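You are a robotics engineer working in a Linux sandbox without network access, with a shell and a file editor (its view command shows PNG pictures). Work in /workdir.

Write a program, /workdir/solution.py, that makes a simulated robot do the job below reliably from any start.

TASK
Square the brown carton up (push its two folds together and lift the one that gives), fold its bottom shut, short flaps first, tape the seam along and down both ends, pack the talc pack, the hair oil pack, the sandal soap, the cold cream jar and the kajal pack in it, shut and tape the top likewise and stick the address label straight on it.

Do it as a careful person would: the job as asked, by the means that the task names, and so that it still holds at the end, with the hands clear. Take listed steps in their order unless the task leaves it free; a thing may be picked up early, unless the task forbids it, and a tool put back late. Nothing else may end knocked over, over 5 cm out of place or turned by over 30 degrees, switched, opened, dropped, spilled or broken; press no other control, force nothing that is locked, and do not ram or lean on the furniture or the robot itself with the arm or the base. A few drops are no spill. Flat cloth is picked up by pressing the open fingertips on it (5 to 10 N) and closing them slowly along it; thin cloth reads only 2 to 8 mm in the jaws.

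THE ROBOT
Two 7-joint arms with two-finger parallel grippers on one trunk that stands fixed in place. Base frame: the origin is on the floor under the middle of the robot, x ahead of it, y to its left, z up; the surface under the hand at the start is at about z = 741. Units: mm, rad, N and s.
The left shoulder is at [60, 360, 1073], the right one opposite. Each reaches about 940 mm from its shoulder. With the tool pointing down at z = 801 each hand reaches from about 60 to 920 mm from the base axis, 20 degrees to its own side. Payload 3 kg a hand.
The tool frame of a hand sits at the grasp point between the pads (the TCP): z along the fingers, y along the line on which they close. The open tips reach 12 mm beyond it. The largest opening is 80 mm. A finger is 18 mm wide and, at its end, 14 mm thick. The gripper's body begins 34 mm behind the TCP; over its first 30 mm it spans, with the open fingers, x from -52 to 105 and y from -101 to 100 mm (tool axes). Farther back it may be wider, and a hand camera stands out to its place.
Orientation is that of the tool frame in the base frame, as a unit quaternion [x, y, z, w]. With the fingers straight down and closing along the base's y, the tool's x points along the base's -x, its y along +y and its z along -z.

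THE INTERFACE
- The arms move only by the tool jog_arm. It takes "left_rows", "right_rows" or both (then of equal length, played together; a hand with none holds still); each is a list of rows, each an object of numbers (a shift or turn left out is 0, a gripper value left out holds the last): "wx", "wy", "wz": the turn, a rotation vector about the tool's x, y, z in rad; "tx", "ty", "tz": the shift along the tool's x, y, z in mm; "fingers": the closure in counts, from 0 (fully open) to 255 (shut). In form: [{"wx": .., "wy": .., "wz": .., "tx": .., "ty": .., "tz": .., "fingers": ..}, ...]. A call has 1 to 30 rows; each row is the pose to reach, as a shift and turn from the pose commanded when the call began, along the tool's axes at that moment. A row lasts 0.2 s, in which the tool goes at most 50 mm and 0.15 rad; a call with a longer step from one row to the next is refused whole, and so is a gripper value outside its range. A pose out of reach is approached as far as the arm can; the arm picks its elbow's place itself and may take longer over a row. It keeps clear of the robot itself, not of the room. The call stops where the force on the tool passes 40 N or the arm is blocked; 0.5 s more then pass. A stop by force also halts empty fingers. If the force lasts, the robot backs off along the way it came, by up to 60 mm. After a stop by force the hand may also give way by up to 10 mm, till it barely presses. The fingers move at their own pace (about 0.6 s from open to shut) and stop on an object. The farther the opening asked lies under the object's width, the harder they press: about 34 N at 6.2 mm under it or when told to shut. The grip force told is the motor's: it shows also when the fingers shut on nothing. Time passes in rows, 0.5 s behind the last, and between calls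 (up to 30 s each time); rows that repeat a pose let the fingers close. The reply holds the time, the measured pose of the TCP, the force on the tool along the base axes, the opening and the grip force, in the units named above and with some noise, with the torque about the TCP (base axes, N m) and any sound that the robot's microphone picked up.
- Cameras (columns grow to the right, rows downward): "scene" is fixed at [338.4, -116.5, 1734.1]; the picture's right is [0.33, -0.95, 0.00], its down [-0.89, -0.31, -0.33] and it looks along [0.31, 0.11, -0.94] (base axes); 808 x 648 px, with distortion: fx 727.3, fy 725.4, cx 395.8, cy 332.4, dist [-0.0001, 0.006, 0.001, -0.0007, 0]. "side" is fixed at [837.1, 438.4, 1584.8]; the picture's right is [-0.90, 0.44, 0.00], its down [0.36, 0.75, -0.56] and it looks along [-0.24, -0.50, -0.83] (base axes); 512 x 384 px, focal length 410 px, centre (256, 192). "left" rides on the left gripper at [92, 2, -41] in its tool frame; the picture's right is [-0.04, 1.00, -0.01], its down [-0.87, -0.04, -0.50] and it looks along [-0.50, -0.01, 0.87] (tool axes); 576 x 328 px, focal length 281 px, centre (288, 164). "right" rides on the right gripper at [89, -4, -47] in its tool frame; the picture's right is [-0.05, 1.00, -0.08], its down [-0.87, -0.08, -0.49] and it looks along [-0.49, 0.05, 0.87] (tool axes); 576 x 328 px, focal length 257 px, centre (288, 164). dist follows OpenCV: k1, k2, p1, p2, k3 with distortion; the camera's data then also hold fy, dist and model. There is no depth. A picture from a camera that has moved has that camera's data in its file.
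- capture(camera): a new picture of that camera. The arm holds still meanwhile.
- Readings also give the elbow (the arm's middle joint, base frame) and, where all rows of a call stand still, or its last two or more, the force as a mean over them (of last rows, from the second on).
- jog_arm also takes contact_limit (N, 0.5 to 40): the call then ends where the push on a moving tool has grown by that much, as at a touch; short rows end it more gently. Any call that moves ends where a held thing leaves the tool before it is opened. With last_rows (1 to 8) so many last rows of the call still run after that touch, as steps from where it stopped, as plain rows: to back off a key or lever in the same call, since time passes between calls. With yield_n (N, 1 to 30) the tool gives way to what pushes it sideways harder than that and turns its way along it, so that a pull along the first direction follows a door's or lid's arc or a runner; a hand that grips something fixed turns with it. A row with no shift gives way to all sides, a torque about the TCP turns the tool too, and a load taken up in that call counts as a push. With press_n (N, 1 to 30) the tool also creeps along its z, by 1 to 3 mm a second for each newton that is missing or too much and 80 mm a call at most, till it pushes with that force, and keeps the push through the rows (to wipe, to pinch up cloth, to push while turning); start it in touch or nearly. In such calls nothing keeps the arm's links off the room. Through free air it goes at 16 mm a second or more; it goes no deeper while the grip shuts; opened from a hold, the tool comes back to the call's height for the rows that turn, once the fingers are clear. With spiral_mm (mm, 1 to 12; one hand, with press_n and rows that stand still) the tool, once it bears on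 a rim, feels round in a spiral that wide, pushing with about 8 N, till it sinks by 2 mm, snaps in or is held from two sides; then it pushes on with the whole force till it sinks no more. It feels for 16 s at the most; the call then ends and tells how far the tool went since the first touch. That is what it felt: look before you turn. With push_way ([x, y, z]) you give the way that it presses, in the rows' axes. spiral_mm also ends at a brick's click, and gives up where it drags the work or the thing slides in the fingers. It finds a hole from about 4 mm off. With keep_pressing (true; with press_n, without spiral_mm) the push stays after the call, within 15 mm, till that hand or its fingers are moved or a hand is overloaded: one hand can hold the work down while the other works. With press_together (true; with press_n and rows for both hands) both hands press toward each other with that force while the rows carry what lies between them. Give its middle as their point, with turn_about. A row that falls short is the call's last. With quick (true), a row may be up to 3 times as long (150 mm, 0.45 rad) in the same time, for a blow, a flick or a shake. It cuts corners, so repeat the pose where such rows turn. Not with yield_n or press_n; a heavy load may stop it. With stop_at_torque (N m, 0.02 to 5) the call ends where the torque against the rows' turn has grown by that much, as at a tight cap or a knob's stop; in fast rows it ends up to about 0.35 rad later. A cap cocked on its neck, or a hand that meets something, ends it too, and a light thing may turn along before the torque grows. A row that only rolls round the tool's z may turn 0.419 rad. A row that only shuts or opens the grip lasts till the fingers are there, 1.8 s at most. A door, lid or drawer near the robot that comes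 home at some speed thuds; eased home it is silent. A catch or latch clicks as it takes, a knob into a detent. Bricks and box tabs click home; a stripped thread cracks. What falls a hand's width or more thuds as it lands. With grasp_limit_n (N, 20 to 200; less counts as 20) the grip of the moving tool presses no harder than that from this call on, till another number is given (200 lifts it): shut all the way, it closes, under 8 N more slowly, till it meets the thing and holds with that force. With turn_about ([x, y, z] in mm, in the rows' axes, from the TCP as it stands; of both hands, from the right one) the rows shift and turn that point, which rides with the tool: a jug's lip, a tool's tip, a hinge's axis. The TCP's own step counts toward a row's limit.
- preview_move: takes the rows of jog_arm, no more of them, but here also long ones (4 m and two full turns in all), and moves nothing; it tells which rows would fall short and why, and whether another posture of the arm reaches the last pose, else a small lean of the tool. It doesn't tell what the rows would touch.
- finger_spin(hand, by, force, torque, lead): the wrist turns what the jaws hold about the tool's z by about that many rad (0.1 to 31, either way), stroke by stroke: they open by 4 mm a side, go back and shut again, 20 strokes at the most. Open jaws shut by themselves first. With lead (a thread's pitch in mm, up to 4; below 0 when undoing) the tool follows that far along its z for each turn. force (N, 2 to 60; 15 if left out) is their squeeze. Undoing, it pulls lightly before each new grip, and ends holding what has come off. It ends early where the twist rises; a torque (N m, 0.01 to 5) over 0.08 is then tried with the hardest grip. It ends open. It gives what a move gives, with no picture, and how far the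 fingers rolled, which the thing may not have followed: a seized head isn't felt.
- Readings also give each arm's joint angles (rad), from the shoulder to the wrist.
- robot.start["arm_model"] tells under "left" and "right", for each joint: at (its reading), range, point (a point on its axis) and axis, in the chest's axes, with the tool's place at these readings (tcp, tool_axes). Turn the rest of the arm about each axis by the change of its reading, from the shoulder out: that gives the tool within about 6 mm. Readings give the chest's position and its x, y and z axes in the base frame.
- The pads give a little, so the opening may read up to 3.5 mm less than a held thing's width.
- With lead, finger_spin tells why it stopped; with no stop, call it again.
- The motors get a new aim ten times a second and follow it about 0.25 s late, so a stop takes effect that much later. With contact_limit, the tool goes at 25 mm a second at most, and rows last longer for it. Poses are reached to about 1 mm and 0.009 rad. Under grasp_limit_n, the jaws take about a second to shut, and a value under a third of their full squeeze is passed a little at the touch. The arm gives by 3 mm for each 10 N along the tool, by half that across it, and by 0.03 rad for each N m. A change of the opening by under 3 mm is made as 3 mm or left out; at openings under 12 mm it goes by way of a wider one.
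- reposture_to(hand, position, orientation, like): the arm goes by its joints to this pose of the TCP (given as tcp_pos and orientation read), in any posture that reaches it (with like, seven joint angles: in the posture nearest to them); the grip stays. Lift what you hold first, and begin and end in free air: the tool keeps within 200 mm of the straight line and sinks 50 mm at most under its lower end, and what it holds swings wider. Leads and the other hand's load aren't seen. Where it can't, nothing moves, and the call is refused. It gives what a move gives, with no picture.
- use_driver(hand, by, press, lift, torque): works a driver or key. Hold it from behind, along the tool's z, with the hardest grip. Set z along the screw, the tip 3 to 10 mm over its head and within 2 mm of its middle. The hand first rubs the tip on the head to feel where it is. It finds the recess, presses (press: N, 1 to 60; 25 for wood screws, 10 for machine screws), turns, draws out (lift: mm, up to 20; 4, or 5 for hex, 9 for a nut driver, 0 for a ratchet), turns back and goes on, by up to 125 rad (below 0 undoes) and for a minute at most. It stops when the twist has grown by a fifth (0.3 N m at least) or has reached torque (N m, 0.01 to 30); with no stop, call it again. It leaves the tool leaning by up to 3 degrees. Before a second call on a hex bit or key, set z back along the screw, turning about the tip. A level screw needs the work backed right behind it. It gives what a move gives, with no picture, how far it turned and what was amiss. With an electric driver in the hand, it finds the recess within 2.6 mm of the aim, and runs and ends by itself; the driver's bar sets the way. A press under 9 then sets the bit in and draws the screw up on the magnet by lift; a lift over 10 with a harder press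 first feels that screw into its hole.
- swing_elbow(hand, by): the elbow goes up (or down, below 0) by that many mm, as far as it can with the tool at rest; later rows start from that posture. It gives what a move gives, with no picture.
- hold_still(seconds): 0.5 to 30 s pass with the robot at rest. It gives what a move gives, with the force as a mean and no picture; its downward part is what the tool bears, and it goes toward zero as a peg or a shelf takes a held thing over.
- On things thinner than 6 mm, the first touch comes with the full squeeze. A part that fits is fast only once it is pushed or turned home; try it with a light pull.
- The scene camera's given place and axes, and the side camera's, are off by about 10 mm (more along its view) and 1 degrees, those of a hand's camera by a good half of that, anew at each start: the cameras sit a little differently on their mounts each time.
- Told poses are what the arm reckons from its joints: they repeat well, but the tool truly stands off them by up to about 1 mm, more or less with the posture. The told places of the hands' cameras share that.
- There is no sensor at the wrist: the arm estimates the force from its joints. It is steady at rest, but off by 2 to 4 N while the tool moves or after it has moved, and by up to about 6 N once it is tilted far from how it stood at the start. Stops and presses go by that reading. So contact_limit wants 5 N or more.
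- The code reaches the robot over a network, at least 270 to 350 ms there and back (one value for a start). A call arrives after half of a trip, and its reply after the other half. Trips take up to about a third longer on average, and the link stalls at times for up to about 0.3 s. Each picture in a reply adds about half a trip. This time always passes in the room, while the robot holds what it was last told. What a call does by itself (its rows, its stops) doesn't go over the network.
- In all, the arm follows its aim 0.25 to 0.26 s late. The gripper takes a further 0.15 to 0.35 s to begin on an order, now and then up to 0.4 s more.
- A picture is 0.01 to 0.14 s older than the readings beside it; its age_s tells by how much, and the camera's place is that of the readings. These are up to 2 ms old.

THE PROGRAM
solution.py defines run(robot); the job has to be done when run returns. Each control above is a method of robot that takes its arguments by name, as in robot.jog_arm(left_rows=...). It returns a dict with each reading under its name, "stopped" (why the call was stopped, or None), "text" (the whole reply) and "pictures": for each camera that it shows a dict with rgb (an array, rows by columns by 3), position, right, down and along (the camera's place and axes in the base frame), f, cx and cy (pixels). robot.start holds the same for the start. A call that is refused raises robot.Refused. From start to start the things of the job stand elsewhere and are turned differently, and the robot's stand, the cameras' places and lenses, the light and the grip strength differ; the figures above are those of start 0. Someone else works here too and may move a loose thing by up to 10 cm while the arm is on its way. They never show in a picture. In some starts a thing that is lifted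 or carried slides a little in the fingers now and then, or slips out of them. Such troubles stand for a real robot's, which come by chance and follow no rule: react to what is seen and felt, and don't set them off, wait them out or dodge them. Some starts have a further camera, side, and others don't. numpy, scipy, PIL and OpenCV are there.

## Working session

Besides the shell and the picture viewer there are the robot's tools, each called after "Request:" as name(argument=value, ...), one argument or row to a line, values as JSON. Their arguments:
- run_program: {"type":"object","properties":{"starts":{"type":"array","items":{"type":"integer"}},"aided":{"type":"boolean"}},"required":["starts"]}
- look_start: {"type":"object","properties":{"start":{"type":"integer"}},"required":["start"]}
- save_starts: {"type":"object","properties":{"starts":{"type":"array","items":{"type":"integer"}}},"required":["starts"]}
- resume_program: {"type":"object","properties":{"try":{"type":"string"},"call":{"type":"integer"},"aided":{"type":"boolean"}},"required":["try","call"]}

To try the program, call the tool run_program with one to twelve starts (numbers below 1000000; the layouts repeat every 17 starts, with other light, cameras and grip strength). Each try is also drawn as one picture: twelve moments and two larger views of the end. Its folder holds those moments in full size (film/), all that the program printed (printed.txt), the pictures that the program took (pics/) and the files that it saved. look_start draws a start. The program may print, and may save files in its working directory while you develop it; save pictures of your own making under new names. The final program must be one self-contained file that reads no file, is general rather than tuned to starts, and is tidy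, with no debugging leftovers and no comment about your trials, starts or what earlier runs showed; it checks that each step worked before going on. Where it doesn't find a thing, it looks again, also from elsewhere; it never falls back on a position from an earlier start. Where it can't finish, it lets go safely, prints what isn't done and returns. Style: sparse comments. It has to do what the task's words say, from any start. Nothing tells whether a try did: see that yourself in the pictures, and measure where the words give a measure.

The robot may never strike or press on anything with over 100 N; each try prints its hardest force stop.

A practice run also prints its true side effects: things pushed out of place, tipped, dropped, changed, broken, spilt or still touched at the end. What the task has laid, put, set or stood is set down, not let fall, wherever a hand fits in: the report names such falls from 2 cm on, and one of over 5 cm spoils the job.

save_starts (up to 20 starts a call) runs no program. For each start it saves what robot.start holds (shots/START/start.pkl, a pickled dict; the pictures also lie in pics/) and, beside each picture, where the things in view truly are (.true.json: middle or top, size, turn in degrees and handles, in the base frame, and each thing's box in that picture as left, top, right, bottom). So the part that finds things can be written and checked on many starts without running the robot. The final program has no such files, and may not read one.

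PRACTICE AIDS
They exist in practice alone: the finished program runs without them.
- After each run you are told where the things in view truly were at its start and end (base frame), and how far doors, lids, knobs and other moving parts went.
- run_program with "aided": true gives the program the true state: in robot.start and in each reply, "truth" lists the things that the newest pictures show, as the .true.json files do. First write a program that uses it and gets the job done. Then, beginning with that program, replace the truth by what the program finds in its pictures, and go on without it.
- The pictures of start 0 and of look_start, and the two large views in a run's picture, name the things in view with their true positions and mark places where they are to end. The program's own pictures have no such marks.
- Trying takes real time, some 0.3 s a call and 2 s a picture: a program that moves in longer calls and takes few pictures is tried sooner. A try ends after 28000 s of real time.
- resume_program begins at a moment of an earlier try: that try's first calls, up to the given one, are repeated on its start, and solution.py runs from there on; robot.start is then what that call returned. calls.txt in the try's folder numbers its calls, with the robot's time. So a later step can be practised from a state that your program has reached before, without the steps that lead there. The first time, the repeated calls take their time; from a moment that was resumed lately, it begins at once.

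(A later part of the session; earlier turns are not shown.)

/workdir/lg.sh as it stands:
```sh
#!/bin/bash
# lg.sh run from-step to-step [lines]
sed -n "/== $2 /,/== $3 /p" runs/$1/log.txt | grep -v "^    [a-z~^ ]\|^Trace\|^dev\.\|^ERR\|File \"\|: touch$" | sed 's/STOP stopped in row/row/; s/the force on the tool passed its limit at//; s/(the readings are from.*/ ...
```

```bash
cd /workdir && for s in 187 189 191 192 194 195 196 197 198 201 202 203; do echo $s; grep -h -o -E " -43:[-0-9]+:[0-9]+.*-11:[-0-9]+:[0-9]+ -105:[-0-9]+:[0-9]+|105:[-0-9]+:1[0-9] .*" runs/090_start$s/log.txt | sed -E 's/ \([-0-9]+ [-0-9]+\)//g; s/\[[0-9]+\].*//; s/ cut/,/g' | cut -c1-90 | paste -s; done
```

```text
187
 -43:-2:1 -28:-1:2 -11:0:3 -105:3:4	105:3:15 -11:4:16 -27:4:17 -42:4:18, 34, 39, 44  	 -43:0:1 -28:0:2 -11:0:3 -105:3:4	105:3:15 -11:5:16 -27:5:17 -42:5:18, 34, 39, 44  
189
 -43:-3:1 -28:-1:2 -11:-1:3 -105:2:4	105:2:15 -11:5:16 -27:5:17 -42:5:18, 34, 39, 44  	 -43:-1:1 -28:-1:2 -11:0:3 -105:4:4	105:4:15 -11:3:16 -27:4:17 -42:4:18, 34, 39, 44  
191
 -43:0:1 -28:0:2 -11:0:3 -105:1:4	105:2:15 -11:5:16 -27:5:17 -42:5:18, 34, 39, 44  
192
 -43:-3:1 -28:0:2 -11:0:3 -105:-1:4	105:3:15 -11:3:16 -27:3:17 -42:3:18, 34, 39, 44  	 -43:-3:1 -28:-2:2 -11:-2:3 -105:3:4	105:3:15 -11:4:16 -27:4:17 -42:4:18, 34, 39, 44  
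194

195
 -43:0:1 -28:0:2 -11:0:3 -105:3:4	105:3:15 -11:3:16 -27:3:17 -42:3:18, 34, 39, 44  	 -43:1:1 -28:1:2 -11:1:3 -105:3:4	105:3:15 -11:3:16 -27:3:17 -42:3:18, 34, 39, 44  
196
 -43:1:1 -28:1:2 -11:2:3 -105:2:4	105:2:15 -11:5:16 -27:6:17 -42:6:18, 34, 39, 44  	 -43:0:1 -28:0:2 -11:1:3 -105:2:4	105:2:15 -11:4:16 -27:4:17 -42:4:18, 34   
197

198
105:4:14 -11:4:15 -27:4:16 -42:4:17, 34, 39, 44  	 -43:2:17 -28:2:17 -11:2:17 -105:4:17	105:4:17   
201
 -43:1:1 -28:1:2 -11:1:3 -105:5:4	105:5:15 -11:3:16 -27:3:17 -42:4:18, 34, 39, 44  	 -43:1:1 -28:2:2 -11:2:3 -105:4:4	105:4:15 -11:3:16 -27:3:17 -42:3:18, 34, 39, 44, 49  
202
 -43:0:1 -28:0:2 -11:0:3 -105:3:4	105:3:15 -11:4:16 -27:4:17 -42:4:18, 34, 39, 44  	 -43:1:1 -28:1:2 -11:2:3 -105:4:4	105:4:15 -11:3:16 -27:3:17 -42:3:18, 34, 39, 44  
203
 -43:2:1 -28:2:2 -11:2:3 -105:5:4	105:5:15 -11:5:16 -27:5:17 -42:5:18, 34, 39, 44  	 -43:0:1 -28:1:2 -11:1:3 -105:4:4	105:4:15 -11:4:16 -27:5:17 -42:5:18, 34, 39, 44  
```

```bash
cd /workdir && cat src/e_carton.py src/d_shapes.py
```

```text
# ---------------------------------------------------------------- the carton
# A carton's frame lies on the table under its middle, y along its length. Lying, its opening faces along x.

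END, SIDE, FLAP = 114.0, 79.0, 76.0
UPRIGHT, INVERTED = 100.0, 174.0
ACROSS = flat_pose(0, 0, 0, -90)


def fences(K, half, z, tilt, roll=0.0, x=0.0):
    """Both hands with their open fingertips against two opposite walls; tilt is from level, for each or both."""
    return {h: K @ pose((x, 0, z), rot(EY, roll)) @ pose((0, s * half, 0), rot(EX, s * t) @ aim(-s * EY, EZ))
            @ pose((-7, 0, -12)) for (h, s), t in zip(SIDES, np.broadcast_to(tilt, 2))}


def flap_axes(outward, angle):
    """Along a flap from its crease, and out of its outer face; 0 is upright, 90 shut."""
    return EZ * cos(angle) - outward * sin(angle), outward * cos(angle) + EZ * sin(angle)


def tip_reach(R, normal):
    return 9 * abs(normal @ R[:, 0]) + 7 * abs(normal @ R[:, 1])


def carton_blocks(K):
    """What the carton takes up with its top flaps spread."""
    flaps = [Block(K @ flat_pose(0, 0, 0, yaw) @ pose((half, 0, UPRIGHT), rot(EY, 38)), (14, 2 * width + 8, FLAP + 4))
             for yaw, half, width in ((0, SIDE, END), (90, END, SIDE), (180, SIDE, END), (270, END, SIDE))]
    return flaps + [Block(K, (2 * SIDE + 8, 2 * END + 8, UPRIGHT + 60))]


class Carton:
    def __init__(self, arms, eyes):
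        self.arms, self.eyes = arms, eyes
        self.K, self.top, self.flaps = None, INVERTED, np.zeros(4)

    def drag(self, goal):
        arms = self.arms
        for attempt in range(7):
            F = self.K = self.eyes.flat(self.K)
            off = inv(goal) @ F
            if np.linalg.norm(off[:2, 3]) < 12 + 2 * attempt and abs(heading(off[:, 0])) < 4 + attempt:
                return
            hold = pose((-20, 0, 25), DOWN)
            arms.bring("right", [F @ hold, goal @ hold], 80)
            arms.go({"right": shifted(F @ hold, 12 * EZ)}, step=30)
            arms.move({"right": shifted(F @ hold, -10 * EZ)}, step=3, contact_limit=5)
            arms.move({"right": [arms.cmd["right"]] * 7 + [goal @ inv(F) @ arms.cmd["right"]]}, step=8, turn=0.03, press_n=10)
            self.K = goal
        raise Failed("the flat carton doesn't slide to where both hands reach it")

    def views(self, hands, camera):
        """From the hands' own sides, with their cameras above or below."""
        likes = {hand: rot(EZ, 8) @ aim((0, -s, -1), camera) for hand, s in SIDES}
        return [self.eyes.look(hand, apply(self.K, (0, 0, 0.8 * self.top)), 190, likes[hand]) for hand in hands]

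    def see_lying(self):
        self.K, (angle,) = self.eyes.carton(self.views(HANDS, EZ), self.K, lying_shape, [76], [12])
        return angle

    def see(self, hands=HANDS, camera=EZ):
        self.locate(self.views(hands, camera))

    def locate(self, views, hidden=()):
        self.K, measures = self.eyes.carton(views, self.K, standing_shape, (self.top, 0, *self.flaps), (0, 1.5, 12, 12, 12, 12), hidden)
        self.flaps = measures[2:]
        self.eyes.fixed["carton"] = carton_blocks(self.K)

    def square(self, goal):
        """Pushes the folds together, lifts the right one and leans the walls past square, so that they stay up."""
        arms, F = self.arms, self.K

        def left(F, y, z, lean):
            return F @ pose((0, y, z), rot(EX, -lean) @ aim(-EZ, EY)) @ pose((9, 0, -12))

        def right(F, y, z):
            return F @ pose((0, y, z), rot(EX, 14) @ DOWN) @ pose((0, 30, -12))

        def rising(a, radius=None):
            s = np.interp(a, (33, 72), (0, 1))
            G, radius = blend(F, goal, s), radius or np.interp(a, (35, 50, 100, 120), (142, 146, 146, 150))
            y, z = np.interp(a, (35, 50, 68), (177, 182, 186)), np.interp(a, (13, 33, 72), (0, 2, 6.5))
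            return {"left": left(G, y, floor["left"] + z, 11 + 14 * s),
                    "right": right(G, -35 - radius * cos(a), floor["right"] + level * (1 - s) + s + radius * sin(a))}

        def beside(z):
            return {"left": left(F, 196, z, 11), "right": right(F, -196, z + 2)}

        def squeeze():
            return (arms.force("left") - arms.force("right")) @ F[:3, 1] / 2

        floor, level = dict.fromkeys(HANDS, 0.0), 3.0
        arms.bring_both([beside(24), rising(90)], 60)
        arms.grip("left", 48)
        arms.go(beside(11), step=5)
        for hand in HANDS:
            if not arms.move({hand: beside(-8)[hand]}, step=1, contact_limit=6):
                raise Failed("the table isn't felt beside the carton")
            floor[hand] = arms.cmd[hand][2, 3] - beside(0)[hand][2, 3]
            arms.go({hand: shifted(arms.cmd[hand], 2 * EZ)})
        # The right finger has to bear on the upper layer alone: lower, the carton lifts as a plate; higher, it slips.
        for _ in range(4):
            arms.go([{h: shifted(T, 17 * s * F[:3, 1]) for (h, s), T in zip(SIDES, rising(2).values())}, rising(2)], step=2.5)
            pushed = squeeze()
            stiff = pushed > 6 and (arms.move([rising(a) for a in (4, 8, 13, 19, 25, 30, 35)], step=3) or squeeze() > pushed + 7)
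            print("   squeeze", level, pushed, squeeze())
            if not stiff and squeeze() > 6:
                break
            arms.go([rising(2), beside(floor["left"] + 12)], step=4)
            level += 1.1 if stiff else -1.3
        else:
            raise Failed("neither fold of the carton gives")
        arms.go([rising(a) for a in range(40, 91, 5)], step=6)
        arms.go({"left": [left(goal, 215, 50, 25), left(goal, 380, 290, 25)]})
        arms.go({"right": [rising(a)["right"] for a in range(95, 131, 5)]}, step=8)
        arms.go({"right": [rising(a, 150)["right"] for a in range(125, 84, -5)]}, step=8)
        arms.go({"right": [rising(72, 152)["right"], rising(68, 200)["right"]]}, step=8)
        self.K = goal @ pose((0, 52, 0))

    def stand(self, goal):
        """Rolls the lying carton onto its top flaps."""
        arms, K = self.arms, self.K
        lying = lambda half, z: fences(K, half, z, 12, -45, -4)
        standing = lambda half, z: fences(goal, half, z, 12, 45, 26)
        arms.bring_both([lying(END + 30, 200), lying(END, 105), standing(END, 128)], 64)
        arms.go(lying(END + 25, 105), step=30)
        arms.go(lying(END - 4, 105), step=4)
        arms.go(lying(END - 4, 180), step=10)
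        arms.go([fences(blend(K, goal, s), END - 4, 180, 12, 90 * s - 45, 30 * s - 4) for s in np.linspace(0, 1, 19)], turn=0.03)
        arms.go([standing(END - 4, 140), standing(END - 4, 128)], step=6)
        arms.go([standing(END + 8, 128), fences(goal, END + 35, 150, 20, 45)], step=6)
        self.K = goal

    def shut(self):
        """At each end one finger folds and holds the short flap while the other, closing, draws a long flap over it."""
        arms, K = self.arms, self.K @ pose((0, 0, self.top - 2))

        def hands(short, side, x, long=None, r=50, out=0, up=0):
            poses = {}
            for h, s in SIDES:
                roll, span = 18, 94
                for _ in range(4):
                    R = rot(EY, -side * roll) @ rot(EX, s * 22) @ aim(-s * EY, EZ)
                    along, face = flap_axes(s * EY, short)
                    tip = (side * x, s * (END - 2 + out), up - 4 + max(roll - 35, 0) / 10) \
                        + np.interp(short, (-40, -5), (50, 26)) * along + face * (2 + tip_reach(R, face) - np.clip(short / 5, 0, 4))
                    if long is not None:
                        along, face = flap_axes(side * EX, long)
                        v = (side * (SIDE - 2), tip[1], 0) + r * along + face * (2 + tip_reach(R, face)) - tip
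                        roll, span = deg(np.arctan2(v[2], side * v[0])), min(94, np.linalg.norm(v))
                poses[h] = K @ pose(tip + R[:, 1] * np.sign(R[0, 1]) * side * span / 2, R) @ pose((0, 0, -12))
            return poses, span - 14

        def through(steps, **options):
            arms.go([p for p, _ in steps], opening=[o for _, o in steps], **options)

        first, second, start = (6, 3, 69, 50), (-10, 18, 99, 54), -42 if min(self.flaps[1::2]) < -12 else -7
        arms.bring_both([hands(start, -1, 6, out=35)[0], hands(105, -1, 6, 60)[0], hands(105, 1, 6, 60)[0]], 80)
        through([hands(f, -1, 6) for f in range(start, 106, 7)], step=6)
        for k, (side, (x, g0, g1, r)) in enumerate(((-1, first), (1, first), (1, second), (-1, second))):
            if k % 2:
                through([hands(80, side, x + 14, out=45, up=10), hands(80, side, x + 14, up=10)], step=8)
            if k:
                through([hands(80, side, x, up=10), hands(105, side, x)], step=6)
            through([hands(105, side, x, g, r) for g in (*range(g0, g1, 3), *range(g1, g1 - 56, -4))], step=2.5)
            through([hands(80, side, x, g1 - 58, r, out=out, up=10) for out in ((0,) if k == 1 else (0, 45))], step=10)
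        straddle = lambda y, z: fences(K, y, z, 22)
        arms.go([straddle(140, 105), straddle(68, 105)], opening=80, step=15)
        angles = (30, 45, 60, 75, 90)
        arms.go([straddle(68, 60 * cos(g) + 17) for g in angles], opening=[min(80, 158 - 120 * sin(g)) for g in angles], step=5)
        arms.go([straddle(68, 95), straddle(END + 30, 95)], step=12)
        self.flaps = np.array([48, 88, 48, 88])

    def slide(self, goal):
        """Slides the shut carton by two opposite corners, each between the fingers of a hand; this also centres it."""
        arms, K = self.arms, self.K

        def hands(K, out, up=0):
            yaw = 0.45 * heading(K[:, 0]) - 11 - heading(K[:, 0])
            corner = pose((SIDE - 25 * cos(yaw), END + 25 * sin(yaw), self.top - 22 + up), rot(EZ, yaw)) @ pose((0, out + 2.5, 0))
            return {h: K @ flat_pose(0, 0, 0, 90 - 90 * s) @ corner @ pose(R=rot(EX, 42 - 6 * s) @ aim(-EY, EZ))
                    @ pose((-7, 0, -12)) for h, s in SIDES}

        arms.bring_both([hands(K, 50, 30), hands(K, 0), hands(goal, 0), hands(goal, 28, 40)], 50)
        arms.go(hands(K, 25), step=10)
        arms.go(hands(K, 0), step=3)
        arms.go([hands(blend(K, goal, s), 0) for s in np.linspace(0, 1, 25)], step=8)
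        arms.go([hands(goal, 10), hands(goal, 28, 40)], step=6)
        self.K = goal

    def turn_over(self, goal):
        """Takes the carton by its long walls, which face the hands, and sets it on its taped bottom."""
        arms, start, end = self.arms, self.K @ ACROSS, goal @ ACROSS

        def hands(K, half, z, roll):
            tilt = 10 * cos(roll)
            edge = 7 * np.sign(tilt)
            return {h: K @ pose((0, 0, z), rot(EY, roll)) @ pose((0, s * half, edge), rot(EX, s * tilt) @ aim(-s * EY, EZ))
                    @ pose((-edge, 0, -12)) for h, s in SIDES}

        low, held = 102, SIDE - 5
        turning = [hands(blend(end, start, -roll / 180), held, 205, roll) for roll in range(-180, 1, 5)]
        arms.bring_both([hands(start, SIDE + 25, 200, -180)] + turning[::6] + [hands(end, held, INVERTED - low, 0)], 80)
        arms.go(hands(start, SIDE + 22, low, -180), step=25)
        arms.go(hands(start, held, low, -180), step=4)
        arms.go(turning, step=12, turn=0.045)
        arms.go(hands(end, held, INVERTED - low + 12, 0), step=12)
        arms.go(hands(end, held, INVERTED - low + 1, 0), step=3)
        arms.go(hands(end, SIDE + 8, INVERTED - low + 1, 0), step=3)
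        arms.go(hands(end, SIDE + 60, 220, 0), step=30)
        self.K, self.top, self.flaps = goal, UPRIGHT, np.zeros(4)

    def swing(self, goal):
        """Turns the open carton round by its near short flap."""
        arms, goal = self.arms, goal @ flat_pose(0, 0, 0, 180)
        hold = pose((0, END - 2, UPRIGHT + FLAP - 22), DOWN)
        way = [blend(self.K, goal, s) @ hold for s in np.linspace(0, 1, 20)]
        arms.bring("right", way, 36)
        arms.go({"right": way[0]}, step=20)
        arms.grip("right", 0, grasp_limit_n=20)
        arms.go({"right": way}, step=10, turn=0.06)
        arms.grip("right", 36)
        self.K = goal @ flat_pose(0, 0, 0, 180)

    def spread(self, short, bend=76):
        """Hooks the two flaps that face the hands from inside and bends them outward."""
        arms = self.arms
        K, half, tilts = (self.K, END, (72, 78)) if short else (self.K @ ACROSS, SIDE, (64, 72))

        def hands(angle, up=0):
            poses = {}
            for (h, s), tilt in zip(SIDES, tilts):
                R = rot(EX, s * tilt) @ aim(-s * EY, -EZ)
                along, face = flap_axes(s * EY, angle)
                behind = 20 * max(sin(90 - tilt + angle), 0)
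                tip = (0, s * (half - 2), UPRIGHT - 6 + up) + 56 * along - face * (2 + tip_reach(R, face) + behind)
                poses[h] = K @ pose(tip, R) @ pose((0, 0, -12))
            return poses

        arms.bring_both([hands(10, 60), hands(10), hands(-bend)], 80)
        arms.go(hands(10), step=15)
        arms.go([hands(-f) for f in (*np.linspace(-5, bend, 14), *np.linspace(bend - 6, 12, 7))], step=7)
        arms.go(hands(-12, 80), step=20)
        self.flaps[int(short)::2] = -35

    def unspread(self, side, goal, bend):
        """Pinches a spread long flap and bends it back upright; the carton follows to goal."""
        arms = self.arms

        def hold(K, angle, out=0):
            return K @ pose((side * (SIDE - 2 + out), 0, UPRIGHT - 2), rot(EY, -side * angle)) @ pose((0, 0, 59 - out / 4), aim(-EZ, -EY))

        way = [hold(goal, angle) for angle in np.linspace(0, bend, 8)]
        arms.bring("right", [hold(self.K, 0, 36)] + way, 80)
        arms.go({"right": hold(self.K, 0, 36)}, step=20)
        arms.grip("right", 24, grasp_limit_n=200)
        arms.go({"right": hold(self.K, 0)}, step=8, opening=0)
        arms.go({"right": way}, step=8, turn=0.06)
        arms.go({"right": way[::-1]}, step=8, turn=0.1)
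        arms.grip("right", 40)
        self.K, self.flaps[1 - side] = goal, 0


# ---------------------------------------------------------------- shapes

def cuboid(xs, ys, zs):
    return np.array(list(product(*[v if np.ndim(v) else (-v, v) for v in (xs, ys, zs)])), float)


def drum(x, y, radius, zs):
    return np.array([(x + radius * cos(a), y + radius * sin(a), z) for a in range(0, 360, 15) for z in zs])


def lattice(xs, ys, zs, pitch=13.0):
    axes = [np.linspace(a, b, int(np.ceil(abs(b - a) / pitch)) + 1) for a, b in (xs, ys, zs)]
    return np.stack(np.meshgrid(*axes), -1).reshape(-1, 3)


HAND = np.vstack([lattice((-18, 18), (-101, 101), (-34, -100), 19), lattice((80, 105), (-14, 14), (-41, -80), 28),
                  lattice((-52, -30), (-21, 21), (-40, -82), 22), lattice((-45, 45), (-88, 45), (-105, -260), 45)])
FINGER = np.array([(x, y, z) for x in (-9, 0, 9) for y, z in ((0, 12), (14, 12), (18, -2), (22, -16), (26, -30))], float)
WRIST = lattice((-55, 55), (-55, 55), (-60, 0), 37)


def finger(side, opening):
    return (FINGER + opening / 2 * EY) * (1, side, 1)


def outline(chain, T, opening, sides=(1, -1)):
    """Points on a hand and its wrist."""
    return np.vstack([apply(T, np.vstack([HAND] + [finger(s, opening) for s in sides])), chain.wrist(T) + WRIST])


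class Block:
    """Something on the table: a frame under its middle, x along its length, and its size."""

    def __init__(self, T, size):
        self.T, self.size = T, np.array(size, float)

    def distance(self, points):
        p = np.abs(apply(inv(self.T), points)) - self.size * (0.5, 0.5, 1)
        return np.linalg.norm(np.maximum(p, 0), axis=-1) + np.minimum(p.max(-1), 0)

    def grown(self, by):
        return Block(self.T, self.size + (2 * by, 2 * by, 0))

    def footprint(self):
        x, y = self.size[:2] / 2
        return apply(self.T, lattice((-x, x), (-y, y), (0, 0)))


def clearance(points, blocks):
    return min((b.distance(points).min() for b in blocks), default=np.inf)
```

```bash
cd /workdir && W=420 ./lg.sh 090_start198 5 6 14; cat exp/gunway.py | head -30
```

```text
== 5 tape the bottom [133] 327s real 290
 [147] see carton 645 -281 52 [174 -1 44 87 44 88] q96 e(-0.2 0.4 -0.0) a90 bb44 fb45 lb87 rb87
 [149] see tape gun 650 -691 5 [0] q90 e(1.0 -1.3 0.5)
 hold 17 [-2.6 6. 25.6]
 (-3 -15) (-2 -21) (-1 -27) (0 -32) (1 -45) -43:1:1 [178] slid gun [ 0.4 1.1 0.4 -0.4 -2.9 0.8] 33.9
 -28:11:1 (1 -24) (2 -30) (3 -41) -11:3:2 [189] slid gun [-0.7 -0.9 -0.4 -0.4 2.4 -0.6] 34.0
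 -105:4:3 -86:4:4 -67:4:5 -48:4:6 hold 20 [-0.1 1.4 23.2]
 -29:4:7 -10:4:8 10:4:9 29:4:10 48:4:11 67:4:12 86:4:13 105:4:14 (-1 33) (0 32) (1 33) (2 28) (3 35) (4 52) -11:4:15 -27:4:16 (4 58) -42:4:17 cut 34 cut 39 cut 44 [221] 484.5 jog_arm R [ 474. -146.3 1023.1] F[-1.2 2.6 -2.6] w22.1 heard: snap
 cut 49 [226] slid gun [-1.6 0.3 18.6 -0.9 0.6 18.6] 33.5
 !! job:72
Trying to tape the bottom: the tape isn't down all along.
== 5 tape the bottom [237] 526s real 546
 [241] see carton 644 -281 52 [174 0 83 87 80 89] q94 e(-0.1 0.7 -0.3) a90 
 [243] see tape gun 651 -693 6 [0] q88 e(1.4 -0.7 -0.1)
import sys; sys.path.insert(0,'/workdir')
from dev import *
np.set_printoptions(precision=2)
A=Arms(Fake(0)); C=A.chain['right']
for (kx,ky,tz) in ((645,-280,748),(665,-280,730),(645,-200,730),(665,-200,748)):
  for top in (174,100):
    A.high=tz+315; K=flat_pose(kx,ky,tz+top,82); G=flat_pose(650,ky-410,tz+29,5)
    up=rearing(G); aloft = pose((*up[-1][:2, 3], K[2, 3] + 230), rolling(K, 0, 0, 70)[:3, :3])
    way=[A.above('right',up[0])]+up[::4]+[aloft]+[rolling(K, *p) for p in ((-140, 45, 82), (-140, -45, 95), (-END, 12, 95), (END, 12, 65), (126, -42, 3))]
    q=A.joints('right'); print(kx,ky,tz,top)
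    o=[]
    for T in way+[rolling(K,150,70,70),aloft]+up[::-4]:
        q,r=C.follow(q,[T]); o.append(round(float(r),2))
        if 0: print('  ',T[:3,3].round(),q,round(r,2))
    print(o,C.posture(way[-5:],q))
```

```bash
cd /workdir && python3 - <<'E'
import re,glob
for f in sorted(glob.glob('runs/08[4-9]_*/log.txt')+glob.glob('runs/090_*/log.txt')):
    step=None;o=[]
    for l in open(f):
        m=re.match(r'== (\d+) .*\[(\d+)\]',l)
        if m: step=m.group(1); n0=int(m.group(2))
        for m in re.finditer(r'\[(\d+)\] slid ([a-z ]+)\[([^\]]*)\]',l):
            v=[float(x) for x in m.group(3).split()]
            if max(map(abs,v))>7: o.append(f's{step}+{int(m.group(1))-n0} {m.group(2).split()[-1]} {[round(x) for x in v[-3:]]}')
        if 'slipped out' in l and l.startswith('Trying'): o.append(f's{step} OUT')
    if o: print(f[5:-8],*o[:7],sep='; ')
E
```

```text
084_start174; s10 OUT
086_start172; s5+4 gun [-334, -146, 160]; s5+6 pack [33, 827, -344]; s5+8 pack [-163, -120, -19]; s5+26 pack [-140, -1128, -150]; s5+28 pack [13, 271, 11]; s5+31 pack [173, 48, 224]
086_start174; s5+4 gun [-313, 15, 194]; s5+6 gun [178, 239, 112]; s5+8 pack [-164, -147, -7]; s5+26 pack [-77, -1003, -126]; s5+28 pack [10, 274, 6]; s5+31 pack [113, 31, 158]
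088_start176; sNone+-96 gun [-1, -1, -12]; sNone+-92 gun [0, 0, 7]; s5+24 gun [-29, -51, 51]; s5 OUT; s5+77 gun [0, 10, 0]
090_start191; s12+33 soap [-105, -26, 270]; s12 OUT
090_start192; s20+8 gun [11, 0, 19]
090_start195; s1+7 gun [1, -1, 21]; s2+19 pack [0, 0, 8]; s13+28 jar [-40, -10, 110]; s13 OUT
090_start198; s5+93 gun [-1, 1, 19]; s5+11 gun [-38, -50, 88]; s5 OUT; s5+66 gun [7, 21, -2]; s10+26 pack [-3, 0, 7]
```

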